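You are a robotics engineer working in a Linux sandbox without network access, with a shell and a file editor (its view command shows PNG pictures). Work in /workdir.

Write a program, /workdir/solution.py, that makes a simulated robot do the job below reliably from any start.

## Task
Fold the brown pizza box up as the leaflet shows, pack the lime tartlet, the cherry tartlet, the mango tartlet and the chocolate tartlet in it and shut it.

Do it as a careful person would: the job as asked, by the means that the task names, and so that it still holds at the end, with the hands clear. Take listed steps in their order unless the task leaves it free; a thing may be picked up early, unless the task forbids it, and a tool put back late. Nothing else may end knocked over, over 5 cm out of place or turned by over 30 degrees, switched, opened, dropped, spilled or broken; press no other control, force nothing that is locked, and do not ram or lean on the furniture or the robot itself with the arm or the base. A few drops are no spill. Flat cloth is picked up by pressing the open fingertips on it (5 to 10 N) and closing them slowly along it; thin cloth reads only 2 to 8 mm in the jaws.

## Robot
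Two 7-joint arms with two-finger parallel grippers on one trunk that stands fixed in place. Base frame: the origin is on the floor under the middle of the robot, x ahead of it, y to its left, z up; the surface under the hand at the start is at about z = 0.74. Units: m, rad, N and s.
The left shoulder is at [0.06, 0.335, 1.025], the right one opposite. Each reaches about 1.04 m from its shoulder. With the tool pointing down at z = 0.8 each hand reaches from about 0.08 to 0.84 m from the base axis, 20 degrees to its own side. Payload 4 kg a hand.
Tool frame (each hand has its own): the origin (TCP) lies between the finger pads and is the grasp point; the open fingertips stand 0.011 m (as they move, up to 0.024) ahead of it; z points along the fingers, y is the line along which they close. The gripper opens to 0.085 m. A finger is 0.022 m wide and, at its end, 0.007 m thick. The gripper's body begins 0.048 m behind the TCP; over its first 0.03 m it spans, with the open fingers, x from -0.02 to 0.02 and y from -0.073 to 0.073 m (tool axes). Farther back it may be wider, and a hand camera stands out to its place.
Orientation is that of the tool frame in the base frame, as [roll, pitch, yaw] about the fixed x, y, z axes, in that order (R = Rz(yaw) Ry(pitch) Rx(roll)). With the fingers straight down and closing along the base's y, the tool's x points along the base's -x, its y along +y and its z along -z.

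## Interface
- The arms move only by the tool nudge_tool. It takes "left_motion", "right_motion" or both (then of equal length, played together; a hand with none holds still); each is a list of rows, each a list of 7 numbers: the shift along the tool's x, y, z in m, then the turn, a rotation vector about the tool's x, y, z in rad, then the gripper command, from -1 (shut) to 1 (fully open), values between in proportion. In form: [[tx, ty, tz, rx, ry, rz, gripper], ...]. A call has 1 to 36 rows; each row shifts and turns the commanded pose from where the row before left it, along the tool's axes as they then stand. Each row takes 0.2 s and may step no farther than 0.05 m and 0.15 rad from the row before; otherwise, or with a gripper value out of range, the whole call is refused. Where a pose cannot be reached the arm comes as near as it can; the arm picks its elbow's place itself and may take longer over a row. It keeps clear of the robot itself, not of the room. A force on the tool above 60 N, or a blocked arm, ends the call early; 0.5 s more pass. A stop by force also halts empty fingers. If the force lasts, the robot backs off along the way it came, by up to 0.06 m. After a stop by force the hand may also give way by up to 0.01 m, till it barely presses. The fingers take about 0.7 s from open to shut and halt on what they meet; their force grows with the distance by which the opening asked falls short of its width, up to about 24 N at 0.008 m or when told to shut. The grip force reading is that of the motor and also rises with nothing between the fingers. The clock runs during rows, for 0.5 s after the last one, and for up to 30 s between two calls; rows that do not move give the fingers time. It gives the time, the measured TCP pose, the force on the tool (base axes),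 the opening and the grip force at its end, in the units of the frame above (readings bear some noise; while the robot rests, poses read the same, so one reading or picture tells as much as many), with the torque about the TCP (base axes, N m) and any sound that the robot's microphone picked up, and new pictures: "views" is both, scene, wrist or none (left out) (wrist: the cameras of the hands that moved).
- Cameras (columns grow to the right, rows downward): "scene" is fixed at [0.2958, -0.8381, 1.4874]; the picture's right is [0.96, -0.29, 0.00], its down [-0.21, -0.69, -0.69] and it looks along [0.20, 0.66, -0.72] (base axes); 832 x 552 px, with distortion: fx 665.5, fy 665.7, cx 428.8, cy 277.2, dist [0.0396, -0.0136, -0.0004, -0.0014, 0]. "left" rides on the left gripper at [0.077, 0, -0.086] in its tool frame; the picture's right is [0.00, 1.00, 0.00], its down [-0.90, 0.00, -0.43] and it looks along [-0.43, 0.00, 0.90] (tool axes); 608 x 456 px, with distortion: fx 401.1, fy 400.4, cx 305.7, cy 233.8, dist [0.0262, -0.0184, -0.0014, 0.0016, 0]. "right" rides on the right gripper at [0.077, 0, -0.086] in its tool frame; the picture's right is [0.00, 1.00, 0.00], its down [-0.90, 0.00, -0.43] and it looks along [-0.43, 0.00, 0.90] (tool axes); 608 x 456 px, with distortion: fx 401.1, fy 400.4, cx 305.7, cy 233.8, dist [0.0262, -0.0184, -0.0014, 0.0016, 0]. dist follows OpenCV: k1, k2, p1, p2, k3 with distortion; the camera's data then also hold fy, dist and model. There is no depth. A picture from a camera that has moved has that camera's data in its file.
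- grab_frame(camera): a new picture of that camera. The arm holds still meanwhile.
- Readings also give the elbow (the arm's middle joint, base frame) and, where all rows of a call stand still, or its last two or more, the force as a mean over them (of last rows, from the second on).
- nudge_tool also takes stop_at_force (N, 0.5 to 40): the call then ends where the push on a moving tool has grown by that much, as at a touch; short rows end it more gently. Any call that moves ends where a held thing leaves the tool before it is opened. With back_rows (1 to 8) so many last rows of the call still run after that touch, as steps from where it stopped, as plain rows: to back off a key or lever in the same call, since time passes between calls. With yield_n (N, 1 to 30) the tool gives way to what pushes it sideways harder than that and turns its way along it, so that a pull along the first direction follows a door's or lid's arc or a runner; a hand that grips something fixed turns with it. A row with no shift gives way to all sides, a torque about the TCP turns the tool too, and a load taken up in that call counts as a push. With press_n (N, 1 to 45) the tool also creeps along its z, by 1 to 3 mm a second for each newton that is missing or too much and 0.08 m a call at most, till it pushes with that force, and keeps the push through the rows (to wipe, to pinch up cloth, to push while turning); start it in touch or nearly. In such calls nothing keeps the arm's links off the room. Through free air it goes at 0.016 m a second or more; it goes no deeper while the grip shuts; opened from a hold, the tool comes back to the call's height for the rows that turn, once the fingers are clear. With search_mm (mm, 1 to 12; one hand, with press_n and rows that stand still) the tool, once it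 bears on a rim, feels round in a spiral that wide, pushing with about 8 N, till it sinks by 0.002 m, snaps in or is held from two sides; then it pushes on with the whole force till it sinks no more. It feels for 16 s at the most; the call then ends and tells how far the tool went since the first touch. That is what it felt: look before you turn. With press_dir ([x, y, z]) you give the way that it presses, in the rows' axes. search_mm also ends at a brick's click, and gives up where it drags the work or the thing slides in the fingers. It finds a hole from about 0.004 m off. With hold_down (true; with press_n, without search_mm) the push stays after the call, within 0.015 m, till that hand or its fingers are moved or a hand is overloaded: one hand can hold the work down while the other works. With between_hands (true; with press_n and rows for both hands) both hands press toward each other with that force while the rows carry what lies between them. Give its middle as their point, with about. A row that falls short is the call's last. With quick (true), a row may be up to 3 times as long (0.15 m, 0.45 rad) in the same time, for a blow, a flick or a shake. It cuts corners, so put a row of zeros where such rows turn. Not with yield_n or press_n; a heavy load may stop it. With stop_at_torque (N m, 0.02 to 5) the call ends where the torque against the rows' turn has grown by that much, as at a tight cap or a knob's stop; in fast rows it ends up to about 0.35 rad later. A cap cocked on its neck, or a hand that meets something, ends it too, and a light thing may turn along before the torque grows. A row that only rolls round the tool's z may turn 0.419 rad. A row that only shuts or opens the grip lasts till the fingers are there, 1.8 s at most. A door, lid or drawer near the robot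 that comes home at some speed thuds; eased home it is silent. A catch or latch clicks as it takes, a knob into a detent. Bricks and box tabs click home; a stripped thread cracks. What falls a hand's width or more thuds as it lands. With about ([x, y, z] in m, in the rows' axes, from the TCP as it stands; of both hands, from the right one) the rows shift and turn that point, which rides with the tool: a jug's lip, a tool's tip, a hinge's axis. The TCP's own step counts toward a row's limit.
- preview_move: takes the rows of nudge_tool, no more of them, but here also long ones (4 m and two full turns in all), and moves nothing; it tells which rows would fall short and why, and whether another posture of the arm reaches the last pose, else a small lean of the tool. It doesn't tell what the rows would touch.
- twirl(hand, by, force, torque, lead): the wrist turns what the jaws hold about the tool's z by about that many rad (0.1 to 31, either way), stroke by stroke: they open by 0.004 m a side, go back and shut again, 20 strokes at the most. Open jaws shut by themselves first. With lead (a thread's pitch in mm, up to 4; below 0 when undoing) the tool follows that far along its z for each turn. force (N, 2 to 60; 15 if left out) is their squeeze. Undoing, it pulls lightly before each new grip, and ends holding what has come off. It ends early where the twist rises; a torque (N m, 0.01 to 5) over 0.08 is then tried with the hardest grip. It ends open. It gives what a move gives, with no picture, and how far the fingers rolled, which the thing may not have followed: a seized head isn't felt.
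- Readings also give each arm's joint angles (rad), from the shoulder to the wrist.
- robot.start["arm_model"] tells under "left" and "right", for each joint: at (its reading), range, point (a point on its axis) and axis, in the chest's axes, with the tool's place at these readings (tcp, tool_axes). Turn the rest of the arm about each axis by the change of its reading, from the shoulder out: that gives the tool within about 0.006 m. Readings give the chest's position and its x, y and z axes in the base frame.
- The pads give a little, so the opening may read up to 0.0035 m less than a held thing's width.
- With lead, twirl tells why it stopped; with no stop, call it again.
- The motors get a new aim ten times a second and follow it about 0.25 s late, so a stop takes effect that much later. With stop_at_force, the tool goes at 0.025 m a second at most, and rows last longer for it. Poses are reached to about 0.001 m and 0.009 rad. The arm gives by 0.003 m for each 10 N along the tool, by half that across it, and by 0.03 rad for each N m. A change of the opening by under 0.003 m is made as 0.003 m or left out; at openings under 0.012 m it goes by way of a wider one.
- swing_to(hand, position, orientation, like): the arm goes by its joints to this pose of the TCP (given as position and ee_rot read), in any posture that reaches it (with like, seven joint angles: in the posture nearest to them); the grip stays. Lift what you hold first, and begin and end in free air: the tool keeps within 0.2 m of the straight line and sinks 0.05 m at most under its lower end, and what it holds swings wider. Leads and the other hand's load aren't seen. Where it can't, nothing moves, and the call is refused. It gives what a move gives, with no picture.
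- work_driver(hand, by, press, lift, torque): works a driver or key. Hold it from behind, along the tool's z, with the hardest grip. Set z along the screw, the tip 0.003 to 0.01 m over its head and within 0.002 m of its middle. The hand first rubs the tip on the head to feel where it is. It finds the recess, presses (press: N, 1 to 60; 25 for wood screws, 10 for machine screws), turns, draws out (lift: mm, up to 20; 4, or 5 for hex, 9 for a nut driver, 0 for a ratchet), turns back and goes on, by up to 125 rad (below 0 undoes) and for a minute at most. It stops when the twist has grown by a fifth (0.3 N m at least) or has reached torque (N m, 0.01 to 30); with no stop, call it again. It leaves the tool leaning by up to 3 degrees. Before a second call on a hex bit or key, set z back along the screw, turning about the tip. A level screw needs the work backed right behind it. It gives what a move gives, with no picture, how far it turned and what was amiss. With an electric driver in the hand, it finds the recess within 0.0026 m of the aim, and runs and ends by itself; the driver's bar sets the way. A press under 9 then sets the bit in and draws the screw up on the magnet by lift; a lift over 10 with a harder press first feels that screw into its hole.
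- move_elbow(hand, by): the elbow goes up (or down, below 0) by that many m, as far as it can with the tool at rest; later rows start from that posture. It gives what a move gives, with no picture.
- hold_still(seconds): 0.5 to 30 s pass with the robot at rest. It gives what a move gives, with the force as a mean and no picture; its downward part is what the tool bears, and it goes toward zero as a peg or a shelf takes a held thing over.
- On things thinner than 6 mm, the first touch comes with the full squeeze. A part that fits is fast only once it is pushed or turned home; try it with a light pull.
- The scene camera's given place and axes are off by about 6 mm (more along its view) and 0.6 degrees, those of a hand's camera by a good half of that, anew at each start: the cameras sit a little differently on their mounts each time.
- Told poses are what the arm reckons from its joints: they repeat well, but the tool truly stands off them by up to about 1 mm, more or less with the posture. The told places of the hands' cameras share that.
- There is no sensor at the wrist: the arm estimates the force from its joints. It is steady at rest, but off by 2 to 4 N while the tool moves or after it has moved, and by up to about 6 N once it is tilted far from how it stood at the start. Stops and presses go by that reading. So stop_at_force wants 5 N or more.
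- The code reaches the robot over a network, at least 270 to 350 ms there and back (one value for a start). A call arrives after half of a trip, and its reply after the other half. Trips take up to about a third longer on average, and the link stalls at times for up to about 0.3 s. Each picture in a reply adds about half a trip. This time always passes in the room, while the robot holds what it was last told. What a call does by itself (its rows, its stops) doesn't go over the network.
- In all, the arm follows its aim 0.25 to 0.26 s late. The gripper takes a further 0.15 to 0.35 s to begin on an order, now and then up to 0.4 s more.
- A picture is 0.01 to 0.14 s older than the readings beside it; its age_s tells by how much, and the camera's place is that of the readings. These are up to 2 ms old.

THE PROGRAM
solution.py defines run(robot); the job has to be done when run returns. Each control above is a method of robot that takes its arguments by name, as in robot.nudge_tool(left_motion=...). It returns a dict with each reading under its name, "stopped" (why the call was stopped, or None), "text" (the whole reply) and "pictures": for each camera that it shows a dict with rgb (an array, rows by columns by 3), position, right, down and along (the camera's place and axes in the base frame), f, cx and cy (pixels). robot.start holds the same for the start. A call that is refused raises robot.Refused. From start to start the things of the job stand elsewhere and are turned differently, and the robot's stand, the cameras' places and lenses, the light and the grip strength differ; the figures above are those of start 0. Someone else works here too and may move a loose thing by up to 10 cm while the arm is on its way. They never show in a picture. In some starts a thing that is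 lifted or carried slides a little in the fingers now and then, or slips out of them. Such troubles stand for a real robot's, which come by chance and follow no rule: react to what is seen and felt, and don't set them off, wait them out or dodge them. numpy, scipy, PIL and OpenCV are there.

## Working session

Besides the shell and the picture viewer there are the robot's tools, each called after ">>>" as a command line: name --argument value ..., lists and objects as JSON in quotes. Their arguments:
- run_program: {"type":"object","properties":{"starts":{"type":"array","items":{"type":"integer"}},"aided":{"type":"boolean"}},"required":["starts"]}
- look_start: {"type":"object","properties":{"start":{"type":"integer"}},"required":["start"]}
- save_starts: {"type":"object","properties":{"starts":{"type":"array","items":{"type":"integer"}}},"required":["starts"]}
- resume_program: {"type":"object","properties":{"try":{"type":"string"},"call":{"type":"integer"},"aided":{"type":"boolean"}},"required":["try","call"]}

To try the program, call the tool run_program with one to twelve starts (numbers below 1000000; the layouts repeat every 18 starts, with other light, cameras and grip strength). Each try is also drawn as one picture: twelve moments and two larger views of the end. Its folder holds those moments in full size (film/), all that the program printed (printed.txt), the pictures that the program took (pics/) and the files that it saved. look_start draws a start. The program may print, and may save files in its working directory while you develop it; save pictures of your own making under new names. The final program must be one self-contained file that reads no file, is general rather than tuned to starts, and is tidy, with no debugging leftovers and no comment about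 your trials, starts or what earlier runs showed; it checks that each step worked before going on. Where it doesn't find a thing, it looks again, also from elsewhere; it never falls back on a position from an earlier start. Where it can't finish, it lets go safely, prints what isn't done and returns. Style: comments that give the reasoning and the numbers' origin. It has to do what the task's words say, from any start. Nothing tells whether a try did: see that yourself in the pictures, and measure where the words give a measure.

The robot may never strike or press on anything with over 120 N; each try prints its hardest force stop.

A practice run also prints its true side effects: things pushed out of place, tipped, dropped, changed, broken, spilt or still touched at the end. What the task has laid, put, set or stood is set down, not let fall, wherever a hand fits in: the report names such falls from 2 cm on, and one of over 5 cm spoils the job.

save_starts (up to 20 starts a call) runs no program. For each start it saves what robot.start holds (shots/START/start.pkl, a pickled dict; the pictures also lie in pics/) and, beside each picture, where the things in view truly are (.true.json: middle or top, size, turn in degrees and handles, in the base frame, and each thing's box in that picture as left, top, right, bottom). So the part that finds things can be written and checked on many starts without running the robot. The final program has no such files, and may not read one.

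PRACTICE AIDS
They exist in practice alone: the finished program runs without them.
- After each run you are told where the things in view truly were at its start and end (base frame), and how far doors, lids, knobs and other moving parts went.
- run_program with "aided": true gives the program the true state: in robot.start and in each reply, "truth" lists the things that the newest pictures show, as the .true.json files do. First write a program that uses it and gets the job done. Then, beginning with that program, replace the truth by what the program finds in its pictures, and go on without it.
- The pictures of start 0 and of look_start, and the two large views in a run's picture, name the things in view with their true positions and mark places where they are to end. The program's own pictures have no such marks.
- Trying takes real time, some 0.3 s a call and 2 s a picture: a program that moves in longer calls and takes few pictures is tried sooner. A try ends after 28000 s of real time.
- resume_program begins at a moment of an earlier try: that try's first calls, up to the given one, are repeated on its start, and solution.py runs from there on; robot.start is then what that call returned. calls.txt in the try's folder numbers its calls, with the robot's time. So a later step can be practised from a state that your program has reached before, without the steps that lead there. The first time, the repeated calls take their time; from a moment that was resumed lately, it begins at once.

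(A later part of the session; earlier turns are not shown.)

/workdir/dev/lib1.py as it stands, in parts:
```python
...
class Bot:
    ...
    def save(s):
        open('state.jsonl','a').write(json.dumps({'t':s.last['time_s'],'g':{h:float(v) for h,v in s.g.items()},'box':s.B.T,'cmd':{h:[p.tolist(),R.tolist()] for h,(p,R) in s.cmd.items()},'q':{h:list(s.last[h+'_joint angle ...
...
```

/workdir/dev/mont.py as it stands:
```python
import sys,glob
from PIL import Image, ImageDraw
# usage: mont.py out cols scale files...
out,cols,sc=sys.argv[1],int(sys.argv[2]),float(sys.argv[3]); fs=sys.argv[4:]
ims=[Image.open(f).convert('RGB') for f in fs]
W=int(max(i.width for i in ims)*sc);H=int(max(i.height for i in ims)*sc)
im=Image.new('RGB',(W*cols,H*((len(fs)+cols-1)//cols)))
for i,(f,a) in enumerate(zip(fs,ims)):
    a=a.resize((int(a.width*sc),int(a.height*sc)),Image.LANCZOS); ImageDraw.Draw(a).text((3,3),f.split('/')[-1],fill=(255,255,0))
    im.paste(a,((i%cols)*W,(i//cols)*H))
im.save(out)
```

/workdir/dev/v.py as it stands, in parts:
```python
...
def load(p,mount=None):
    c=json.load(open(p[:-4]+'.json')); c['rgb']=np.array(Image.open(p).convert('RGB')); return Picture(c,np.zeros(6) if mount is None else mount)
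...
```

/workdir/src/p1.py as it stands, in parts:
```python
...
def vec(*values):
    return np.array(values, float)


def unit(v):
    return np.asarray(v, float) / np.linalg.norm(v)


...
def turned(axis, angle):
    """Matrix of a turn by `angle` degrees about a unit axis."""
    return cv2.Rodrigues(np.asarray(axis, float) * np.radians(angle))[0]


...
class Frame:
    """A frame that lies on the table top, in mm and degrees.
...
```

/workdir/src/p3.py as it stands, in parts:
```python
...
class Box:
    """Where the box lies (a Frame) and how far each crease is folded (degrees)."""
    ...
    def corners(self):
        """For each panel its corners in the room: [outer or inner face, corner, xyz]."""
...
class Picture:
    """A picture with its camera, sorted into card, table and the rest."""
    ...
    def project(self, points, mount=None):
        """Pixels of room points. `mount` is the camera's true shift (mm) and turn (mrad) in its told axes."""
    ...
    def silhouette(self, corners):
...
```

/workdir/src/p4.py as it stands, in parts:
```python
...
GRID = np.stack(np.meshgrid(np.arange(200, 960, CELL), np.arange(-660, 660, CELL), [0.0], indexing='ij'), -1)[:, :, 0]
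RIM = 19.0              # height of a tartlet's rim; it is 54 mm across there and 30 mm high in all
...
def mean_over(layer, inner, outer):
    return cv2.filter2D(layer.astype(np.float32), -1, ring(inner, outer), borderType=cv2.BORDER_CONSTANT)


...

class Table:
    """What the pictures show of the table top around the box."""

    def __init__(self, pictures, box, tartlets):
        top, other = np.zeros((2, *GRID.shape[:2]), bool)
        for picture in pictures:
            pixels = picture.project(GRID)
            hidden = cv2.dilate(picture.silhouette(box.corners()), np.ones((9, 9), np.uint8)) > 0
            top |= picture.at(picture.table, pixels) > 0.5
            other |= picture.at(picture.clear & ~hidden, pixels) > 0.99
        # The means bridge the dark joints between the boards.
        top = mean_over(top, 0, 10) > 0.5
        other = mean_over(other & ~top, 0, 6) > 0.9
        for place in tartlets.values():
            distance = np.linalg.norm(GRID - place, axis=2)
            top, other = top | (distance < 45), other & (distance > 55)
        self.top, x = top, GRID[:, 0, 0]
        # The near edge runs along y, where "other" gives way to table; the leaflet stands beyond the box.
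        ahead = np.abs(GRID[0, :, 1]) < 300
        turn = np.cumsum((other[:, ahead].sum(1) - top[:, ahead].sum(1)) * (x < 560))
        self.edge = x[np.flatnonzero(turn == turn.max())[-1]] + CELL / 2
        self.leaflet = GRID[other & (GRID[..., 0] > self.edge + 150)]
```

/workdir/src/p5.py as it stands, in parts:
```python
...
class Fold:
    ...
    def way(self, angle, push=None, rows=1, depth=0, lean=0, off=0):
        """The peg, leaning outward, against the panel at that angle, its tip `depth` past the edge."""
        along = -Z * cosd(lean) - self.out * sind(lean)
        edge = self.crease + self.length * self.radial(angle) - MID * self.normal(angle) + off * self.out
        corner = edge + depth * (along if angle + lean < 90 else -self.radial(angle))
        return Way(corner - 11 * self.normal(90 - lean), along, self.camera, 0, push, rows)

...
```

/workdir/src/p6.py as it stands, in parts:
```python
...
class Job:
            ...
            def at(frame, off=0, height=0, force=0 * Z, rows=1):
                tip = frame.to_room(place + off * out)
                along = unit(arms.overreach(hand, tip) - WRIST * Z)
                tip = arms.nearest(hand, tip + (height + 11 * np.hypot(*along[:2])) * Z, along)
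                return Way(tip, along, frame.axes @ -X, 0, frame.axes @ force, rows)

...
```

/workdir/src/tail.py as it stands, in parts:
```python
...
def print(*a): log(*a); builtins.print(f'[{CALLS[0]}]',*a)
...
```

View /tmp/m.png

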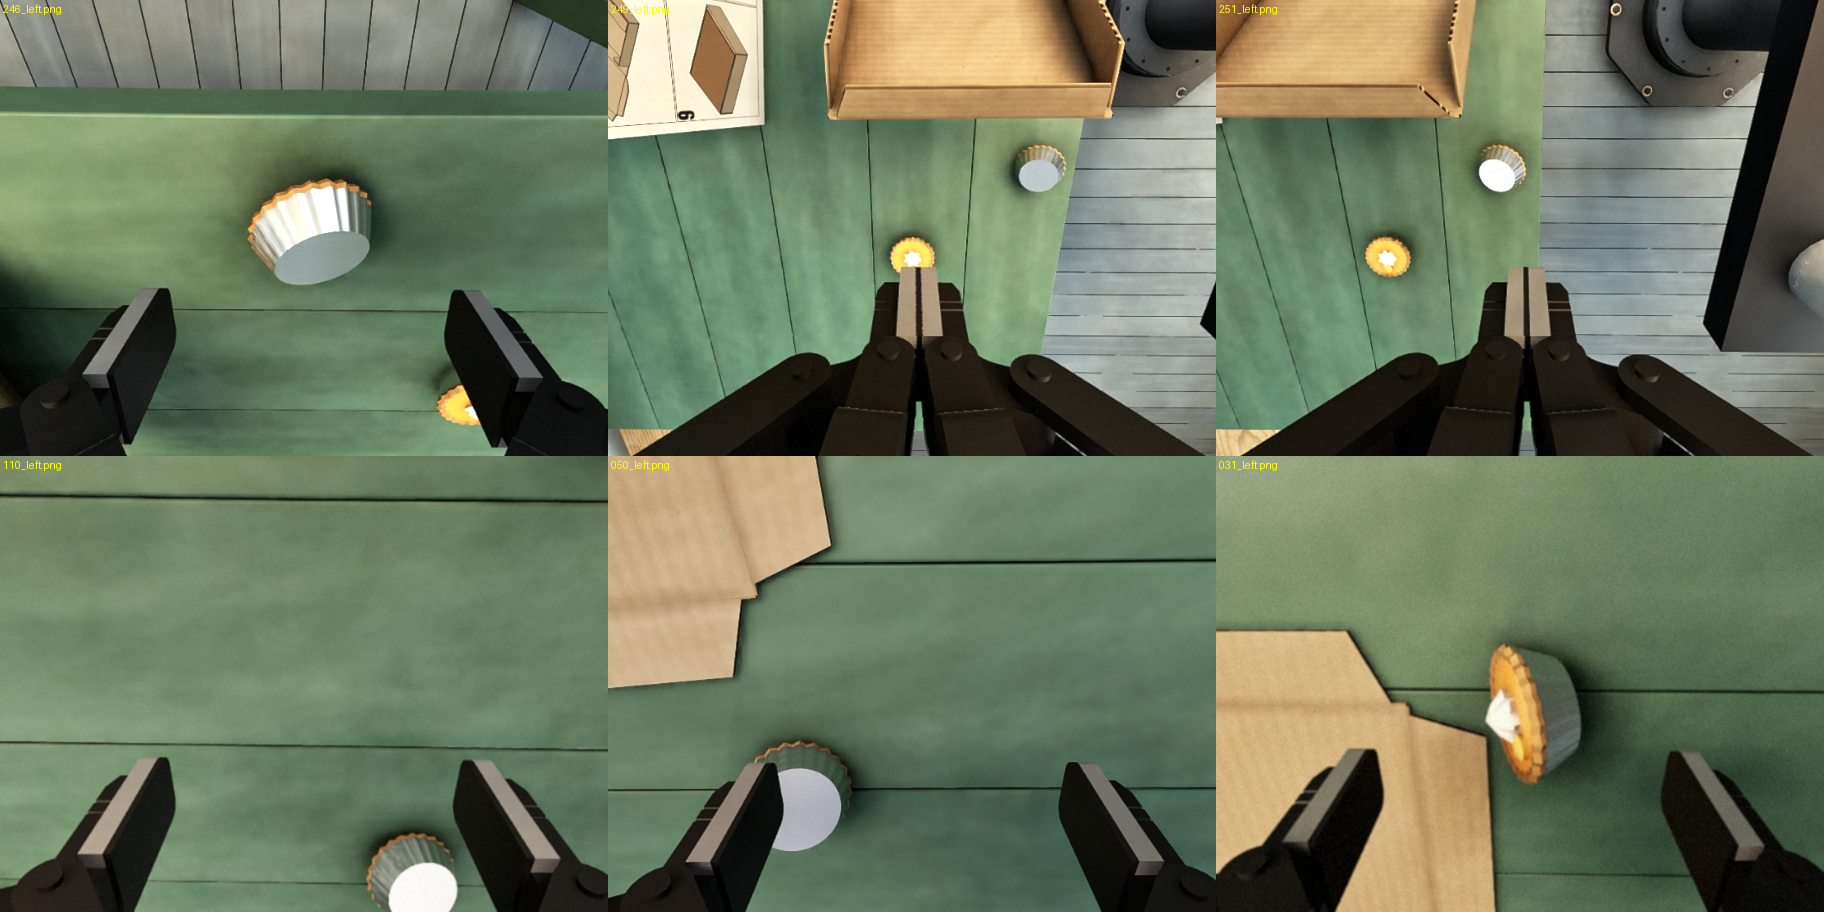

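```bash
cd /workdir; python3 dev/mont.py /tmp/m2.png 2 0.7 runs/106_start256/pics/000_scene.png runs/106_start263/pics/000_scene.png runs/106_start267/pics/000_scene.png runs/106_start264/pics/000_scene.png; ls runs/103_start255/pics | tail -42 | grep png | tr '\n' ' '; cat runs/103_start255/pics/246_left.json; ls dev
```

```text
271_left.png 271_right.png 272_left.png 272_right.png 273_left.png 273_right.png 274_left.png 274_right.png 276_left.png 276_right.png 278_left.png 280_left.png 280_right.png 281_left.png 281_right.png 282_left.png 282_right.png 283_left.png 283_right.png 285_left.png 285_right.png {"position": [0.356, 0.1932, 0.8813], "right": [-0.0015, 1.0, 0.0031], "down": [0.7615, -0.0009, 0.6482], "along": [0.6482, 0.0033, -0.7615], "f": 401.1, "cx": 305.7, "cy": 233.8, "fy": 400.4, "dist": [0.0262, -0.0184, -0.0014, 0.0016, 0], "model": "radial", "age_s": 0.044}arms.py
b.sh
cal.py
cam.py
e1.py
e10.py
e11.py
e12.py
e13.py
e14.py
e15.py
e16.py
e17.py
e18.py
e19.py
e2.py
e20.py
e21.py
e22.py
e23.py
e24.py
e25.py
e26.py
e27.py
e28.py
e29.py
e3.py
e30.py
e31.py
e4.py
e5.py
e6.py
e7.py
e8.py
e9.py
f1.py
f2.py
final_090.py
fitc.py
fitc2.py
g0.py
g1.py
g2.py
g3.py
g4.py
g5.py
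g6.py
g7.py
g8.py
g9.py
grips.py
kin.py
lab.py
lay.py
lib0.py
lib1.py
mont.py
o.png
pk.sh
s1.py
t10.py
t11.py
t12.py
t13.py
t14.py
t15.py
t16.py
t17.py
t3.py
t4.py
t5.py
t6.py
t7.py
t8.py
t9.py
tips.py
tt.py
v.py
x1.py
```

View /tmp/m2.png

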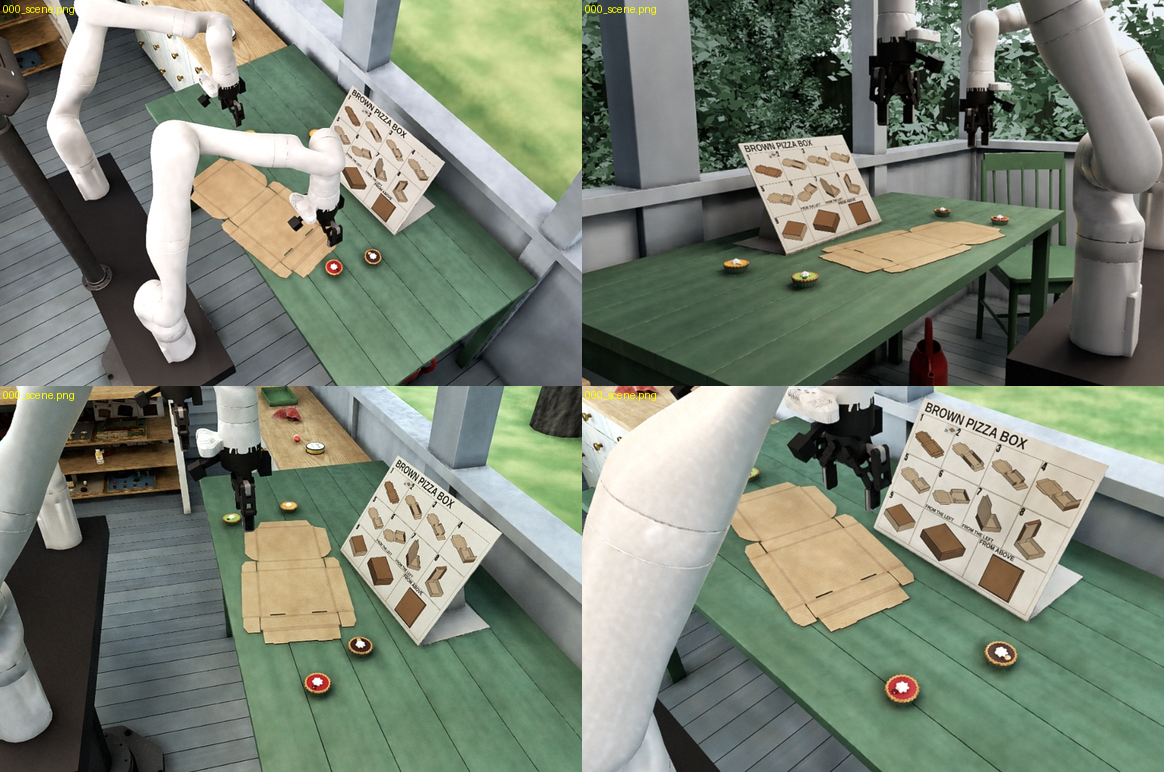

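```bash
cd /workdir; cat > /tmp/tip.py <<'P'


# A tartlet's outline (radius, height above the rim) over its foot, flutes, crust, filling and cream.
PROFILE = vec((0, -RIM), (20, -RIM), (25.5, -4), (26.5, 0), (10, 0), (0, 11))


def rim_height(axis):
    """How high the rim's middle stands when a tartlet rests on the ground with its axis that way."""
    return np.max(PROFILE @ (np.hypot(*axis[:2]), -axis[2]))


def evidence(picture, box):
    """For each part of the outline, how far a pixel speaks for it (up to 1) or against it (down to -1)."""
    card = cv2.dilate(picture.silhouette(box.corners()), np.ones((7, 7), np.uint8))
    warm = picture.warmth > 0.21
    pale = ~warm & ~picture.table
    food = np.where(warm, 1.0 - card, -1)
    # The flutes mirror what they stand on, so its colour says little against them.
    return [layer * picture.clear for layer in (2.0 * pale - 1, 1.2 * pale - 0.2, food, food, 2.0 * pale - 1)]


def find_stray(pictures, box, where):
    """The likeliest place, within a mask on the map, of a thing of a tartlet's size that is neither table nor card."""
    odd, views = 0, 0.5
    for picture in pictures:
        pixels = picture.project(GRID + 15 * Z)
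        odd += picture.at(np.max(evidence(picture, box), 0) > 0, pixels)
        views += picture.at(picture.clear, pixels)
    score = where * (mean_over(odd / views, 0, 20) - mean_over(odd / views, 36, 46))
    return GRID.reshape(-1, 3)[score.argmax()], score.max()


def fit_tartlet(pictures, box, near):
    """How a tartlet lies near a place: the place under its rim's middle, and its axis (from foot to cream).

    It rests on its foot, on its flutes, on its rim and cream, or on its cream alone.
    """
    turns = np.array([turned(Z, angle) for angle in range(0, 360, 15)])
    (radius, height), (wider, higher) = (PROFILE[:-1] + PROFILE[1:]).T / 2, np.diff(PROFILE, axis=0).T
    ...
P
sed -n 1,40p dev/tt.py; grep -n "SLIP\|TABLE" runs/103_start255/log.txt runs/090_start210/printed.txt | cut -c1-600; tail -20 runs/103_start255/log.txt | cut -c1-200; ls runs/103_start255/pics | grep png | awk -F_ '$1>=160 && $1<=200' | tr '\n' ' '
```

```text
import sys,re
exec(open('/workdir/dev/v.py').read()); exec(open('/workdir/src/p4.py').read())
import pickle
def truth_of(n):
    T={}
    for f in glob.glob(f'/workdir/shots/{n%18}/pics/*.true.json'):
        t=json.load(open(f)); t=t.get('things',t) if isinstance(t,dict) else t
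        for x in t:
            if x['name'].endswith('tartlet'): T[x['name'].split()[0]]=in_mm(x['centre'])*vec(1,1,0)
    return T
if __name__=='__main__':
  for d in sys.argv[1:]:
    n=int(d.split('start')[1].strip('/')); T=truth_of(n)
    for f in sorted(glob.glob(d+'/pics/*t.png'))[2:14]:
        p=load(f); found=find_tartlets(p); pixels=p.project(GRID+RIM*Z); rgb=p.at(p.rgb,pixels); seen=p.at(p.clear,pixels)>0.99
        for k,v in found.items():
            if np.linalg.norm(v-T[k])>12: print('EXTRA BAD',n,f,k,v)
        for name,c in T.items():
            dist=np.linalg.norm(GRID-c,axis=2)
            if not seen[dist<30].all(): continue
            hit=[k for k,v in found.items() if np.linalg.norm(v-c)<20]
            if hit: dist=np.linalg.norm(GRID-found[hit[0]],axis=2)
            m=np.median(rgb[(dist>13)&(dist<19)],0); w=np.percentile(rgb[dist<12],80,axis=0); cr=np.median(rgb[(dist>22)&(dist<25)],0)
            print(name,n,f[-12:-4],hit,'OK' if hit==[name] else 'BAD',m,w,cr,np.linalg.norm(found[hit[0]]-c).round(1) if hit else '','hue %.0f'%np.degrees(np.arctan2(1.732*(m[1]-m[2]),2*m[0]-m[1]-m[2])), 'rel %.2f'%(m[0]/w[0]))
runs/103_start255/log.txt:8:[3] TABLE 419.0 {'cherry': array([ 636.9, -499.6,    0. ]), 'chocolate': array([ 783.8, -382.2,    0. ]), 'lime': array([759., 268.,   0.]), 'mango': array([596. , 290.6,   0. ])} {'left': array([-3.4,  2.4, -4.4,  3. ,  4.9, -5.4]), 'right': array([-0.3,  2.1,  5.1,  3.1, -1.7, -1.7])}
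[223] 829s shoot<look_out:766 l[599.8 149.2 329.5] F[-0.2 -0.5  1.5] r[ 599.2 -149.2  330.2] F[ 1.1  0.5 -0.4]
[224] 832s shoot<look_out:766 l[440.  420.6 330.3] F[-2.2  0.9  1.2] r[ 441.3 -420.8  330.2] F[-0.4  1.   0.4]
[225] 836s shoot<look_out:766 l[440.2 149.4 330. ] F[-1.   0.1  0.9] r[ 439.2 -150.1  330.2] F[-0.8 -0.1 -0.1]
[226] 840s shoot<shoot_box:766 l[567.5 100.2 320.2] F[-1.6  0.2  0.7] r[ 569.9 -237.   239.6] F[0.8 0.4 0.9]
[226]   trouble: not in sight: the lime tartlet
[227] 842s withdraw<attempt:260 l[567.5 100.2 320.2] F[-1.6  0.2  0.7] r[ 569.8 -236.8  239.6] F[0.7 0.4 0.9]
[228] 843s shoot<shoot_box:766 l[568.8 100.3 320.1] F[-1.1 -0.2  0.4] r[ 570.1 -236.3  240.4] F[0.4 0.4 1.1]
[228]   refine 0.94 [ 569.8 -107.6    0.4] {'back': np.float64(41.3), 'lid': np.float64(18.7)}
[228]   LOOK box[ 569.8 -107.6    0.4] back=41.3/None lid=18.7/None bias1.2 | 
[229] 848s pick<pack_one:884 l[568.7 100.2 320.2] F[-1.6  0.1  0.4] r[ 431.4 -430.8  260.3] F[-0.9 -1.7 -0.1]
[230] 853s shoot<pick:766 l[454.4 194.8  67.3] F[ 0.9 -0.7 -0.3] g85.1/0.2 r[ 431.5 -430.5  260.4] F[-0.3 -1.  -1.3]
[231] 856s pick<pack_one:895 l[454.8 194.8 257.6] F[-0.8 -0.3  0.7] g85.1/0.1 r[ 431.6 -430.4  260.3] F[-0.1 -1.3 -0.5]
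[232] 860s shoot<look_out:766 l[600.1 330.1 350.3] F[-1.4 -1.7  0.7] r[ 599.9 -329.1  350.2] F[ 0.  -1.4  2. ]
[233] 863s shoot<look_out:766 l[600.  150.  329.4] F[-1.9 -0.4 -0.5] r[ 598.6 -149.7  330.6] F[0.6 0.8 0.3]
[234] 867s shoot<look_out:766 l[439.8 420.7 330.7] F[-1.4 -0.5  0.6] r[ 439.4 -420.8  330. ] F[ 0.6 -0.2  0.1]
[235] 871s shoot<look_out:766 l[439.6 148.5 329.9] F[-0.1 -0.9 -0.8] r[ 439.8 -149.2  329.7] F[-0.2 -0.8  1. ]
[236] 874s shoot<shoot_box:766 l[568.6  99.7 319.6] F[-0.1  0.2  0.5] r[ 571.6 -237.5  239.9] F[0.7 0.6 0.2]
[236]   trouble: not in sight: the lime tartlet
[236] END 13 874s box[ 569.8 -107.6    0.4] back=41.3/None lid=18.7/None
[236] FAILED 13 pack the tartlets
167_left.png 167_right.png 183_left.png 183_right.png 189_left.png 189_right.png 197_left.png 197_right.png 200_left.png 
```

```bash
cd /workdir; cat dev/v.py | head -30; python3 - <<'P'
p='src/p4.py'; s=open(p).read()
new='''# A tartlet's outline (radius, height above the rim) over its foot, flutes, crust, filling and cream.
PROFILE = vec((0, -RIM), (20, -RIM), (25.5, -4), (26.5, 0), (10, 0), (0, 11))


def rim_height(axis):
    """How high the rim's middle is when a tartlet rests with its axis, from foot to cream, that way."""
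    return np.max(PROFILE @ (np.hypot(*axis[:2]), -axis[2]))


def evidence(picture, box):
    """For each part of a tartlet's outline, whether a pixel speaks for it (1) or against it (-1)."""
    card, warm = cv2.dilate(picture.silhouette(box.corners()), np.ones((7, 7), np.uint8)), picture.warmth > 0.21
    pale, food = np.where(warm | picture.table, -1, 1), np.where(warm, 1 - card.astype(int), -1)
    # The flutes mirror what they stand on, so its colour says little against them.
    return [layer * picture.clear for layer in (pale, np.maximum(pale, -0.2), food, food, pale)]


def find_stray(pictures, box, where):
    """The likeliest place, within a mask on the map, of a thing of a tartlet's size that is not table or card."""
    odd, views = 0, 0.5
    for picture in pictures:
        pixels = picture.project(GRID + 15 * Z)
        odd += picture.at(np.max(evidence(picture, box), 0) > 0, pixels)
        views += picture.at(picture.clear, pixels)
    score = where * (mean_over(odd / views, 0, 20) - mean_over(odd / views, 36, 46))
    return GRID.reshape(-1, 3)[score.argmax()], score.max()


def fit_tartlet(pictures, box, near):
    """How a tartlet lies near a place: what lies under its rim's middle, and its axis."""
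    turns = np.array([turned(Z, angle) for angle in range(0, 360, 15)])
    parts = []      # points on each part, and their normals, as long as the areas that they stand for
    for start, end in zip(PROFILE, PROFILE[1:]):
        radius, height = np.linspace(start, end, 7)[1::2].T
        outward = np.outer(radius, (end[1] - start[1], 0, start[0] - end[0])) * 2 * np.pi / 3 / len(turns)
        parts.append([np.vstack(values @ turns) for values in (np.outer(radius, X) + np.outer(height, Z), outward)])
    places = near + np.array([(x, y, 0) for x in range(-18, 19, 3) for y in range(-18, 19, 3)])
    layers, fits = [evidence(picture, box) for picture in pictures], []
    # It can rest on its foot, on its flutes, on its rim and cream, and on its cream alone.
    for pose in [np.eye(3), turned(Y, 180), *(turns @ turned(Y, 68)), *(turns[::2] @ turned(Y, 159))]:
        middles, score = places + rim_height(pose[:, 2]) * Z, 0
        for picture, values in zip(pictures, layers):
            for (points, normals), layer in zip(parts, values):
                areas = normals @ pose.T @ unit(picture.position - near)
                score += picture.at(layer, picture.project(middles[:, None] + points @ pose.T)) @ np.maximum(areas, 0)
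        fits.append((score.max(), places[score.argmax()], pose[:, 2]))
    return fits


class Table:'''
s=s.replace("class Table:",new); open(p,'w').write(s)
P
cat > dev/tp.py <<'P'
import sys,time
exec(open('/workdir/dev/v.py').read()); exec(open('/workdir/src/p4.py').read())
import pickle
def state(d,k):
    i,c,s,a=pickle.load(open(f'{d}/state{k}.pkl','rb')); b=s['box']
    top=np.unpackbits(s['table'][2])[:GRID[...,0].size].reshape(GRID.shape[:2])>0
    return Box(Frame(*b[0],b[1]),b[2]),s,top
def pics(d,nums,mounts):
    out=[]
    for n in nums:
        for f in sorted(glob.glob(f'{d}/pics/{n:03d}_*t.png')):
            j=json.load(open(f[:-3]+'json')); j['rgb']=np.asarray(Image.open(f).convert('RGB'))
            out.append(Picture(j,mounts['left' if 'left' in f else 'right'])); out[-1].f=f
    return out
def summary(fits):
    o=''
    for lab,g in (('up',fits[:1]),('flat',fits[1:2]),('side',fits[2:26]),('tilt',fits[26:])):
        s,p,a=max(g,key=lambda f:f[0]); o+=f' {lab} {s:.0f} {p[:2].round()} h{np.degrees(np.arctan2(a[1],a[0])):.0f} |'
    return o
def draw(P,place,axis,out):
    ims=[]
    for p in P:
        c=place+rim_height(axis)*Z; px=p.project(c)
        if not(0<px[0]<608 and 0<px[1]<456): continue
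        u=unit(np.cross(axis,vec(.3,.8,.1))); v=np.cross(axis,u); t=np.linspace(0,6.28,20)
        im=cv2.copyMakeBorder(np.ascontiguousarray(p.data['rgb']),100,100,100,100,0); x,y=px.astype(int)+100; h=int(45*400/np.linalg.norm(p.position-c))
        h=min(h,99); cr=cv2.resize(im[y-h:y+h,x-h:x+h],(200,200),interpolation=cv2.INTER_CUBIC)
        for r,z,col in((26.5,0,(255,0,0)),(20,-19,(0,0,255)),(0,11,(255,0,255))):
            for q in p.project(c+z*axis+r*(np.outer(np.cos(t),u)+np.outer(np.sin(t),v))): cv2.circle(cr,tuple(int(a) for a in (q+100.5-[x-h,y-h])*100/h),1,col,-1)
        ims.append(cr)
    row=np.hstack((ims+[np.zeros((200,200,3),np.uint8)]*7)[:7]); out.append(row)
P
cat > /tmp/t.py <<'P'
exec(open('/workdir/dev/tp.py').read()); from PIL import Image
rows=[]
d='runs/103_start255'; box,s,top=state(d,13); P=pics(d,range(280,286),s['mounts']); print(len(P))
where=top.copy()
for k,v in s['tartlets'].items():
    if k!='lime': where&=np.linalg.norm(GRID-v,axis=2)>45
t=time.time(); near,sc=find_stray(P,box,where); print(near,sc,time.time()-t)
f=fit_tartlet(P,box,near); print(summary(f),time.time()-t); draw(P,*max(f,key=lambda a:a[0])[1:],rows)
for k,v in s['tartlets'].items():
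    if k!='lime': f=fit_tartlet(P,box,v); print(k,v,summary(f)); draw(P,*max(f,key=lambda a:a[0])[1:],rows)
print('none',find_stray(P,box,where&(np.linalg.norm(GRID-near,axis=2)>45)))
Image.fromarray(np.vstack(rows)).save('/tmp/o.png')
P
python3 /tmp/t.py
```

```text
import sys,json,time,glob
sys.path.insert(0,'/workdir/dev')
exec(''.join(open(f'/workdir/src/p{i}.py').read() for i in (1,2,3)))
from PIL import Image
np.set_printoptions(precision=1,suppress=True,linewidth=170)
def load(p,mount=None):
    c=json.load(open(p[:-4]+'.json')); c['rgb']=np.array(Image.open(p).convert('RGB')); return Picture(c,np.zeros(6) if mount is None else mount)
def draw(p,box,reach=4):
    im=np.array(p.data['rgb']).copy(); im[~p.clear]//=2
    pts=rim(box)[0]; index,face,normal,found=match_edges(p,box,reach); px=p.project(pts[face,index]); e=found-np.sum(px*normal,1)
    for q,n,d in zip(px,normal,e):
        c=(255,0,0) if not abs(d)<2 else (0,0,255)
        cv2.circle(im,tuple(np.rint(q*16).astype(int)),20,c,-1,cv2.LINE_AA,4)
        if np.isfinite(d): cv2.line(im,tuple(np.rint(q*16).astype(int)),tuple(np.rint((q+n*d*10)*16).astype(int)),(255,255,255),1,cv2.LINE_AA,4)
    return im
def sheet(ims,cols,out,sc=1):
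    while len(ims)%cols: ims.append(np.zeros_like(ims[0]))
    im=np.vstack([np.hstack(ims[i:i+cols]) for i in range(0,len(ims),cols)]); Image.fromarray(cv2.resize(im,None,fx=sc,fy=sc,interpolation=cv2.INTER_AREA)).save(out)
def true_pose(T):
    # panel centres along the box's axis give the yaw more finely than the rounded figure
    c=in_mm(T['box']['centre']); yaw=T['box']['yaw']
    if 'lid flap' in T and 'inner wall' in T and abs(T['lid flap']['now'])<1 and abs(T['inner wall']['now'])<1:
        d=in_mm(T['lid flap']['pivot'])-in_mm(T['inner wall']['pivot']); yaw=np.degrees(np.arctan2(-d[0],d[1]))
    return vec(c[0],c[1],(yaw+90)%180-90)
10
[466. 200.   0.] 0.733487 0.6698124408721924
 up -308 [463. 185.] h0 | flat 4422 [466. 200.] h0 | side 1460 [460. 203.] h120 | tilt 4793 [463. 197.] h-120 | 7.734236240386963
cherry [ 636.9 -499.6    0. ]  up 3218 [ 640. -500.] h0 | flat -516 [ 637. -512.] h0 | side 2525 [ 637. -497.] h135 | tilt -156 [ 640. -506.] h90 |
chocolate [ 784.  -381.4    0. ]  up 4987 [ 787. -384.] h0 | flat -957 [ 787. -384.] h0 | side 4060 [ 781. -378.] h120 | tilt -270 [ 784. -381.] h150 |
mango [602.6 305.6   0. ]  up 5804 [606. 306.] h0 | flat -2257 [606. 309.] h0 | side 3618 [603. 306.] h-120 | tilt -1601 [603. 303.] h-90 |
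none (array([890., 630.,   0.]), np.float32(0.41880754))
```

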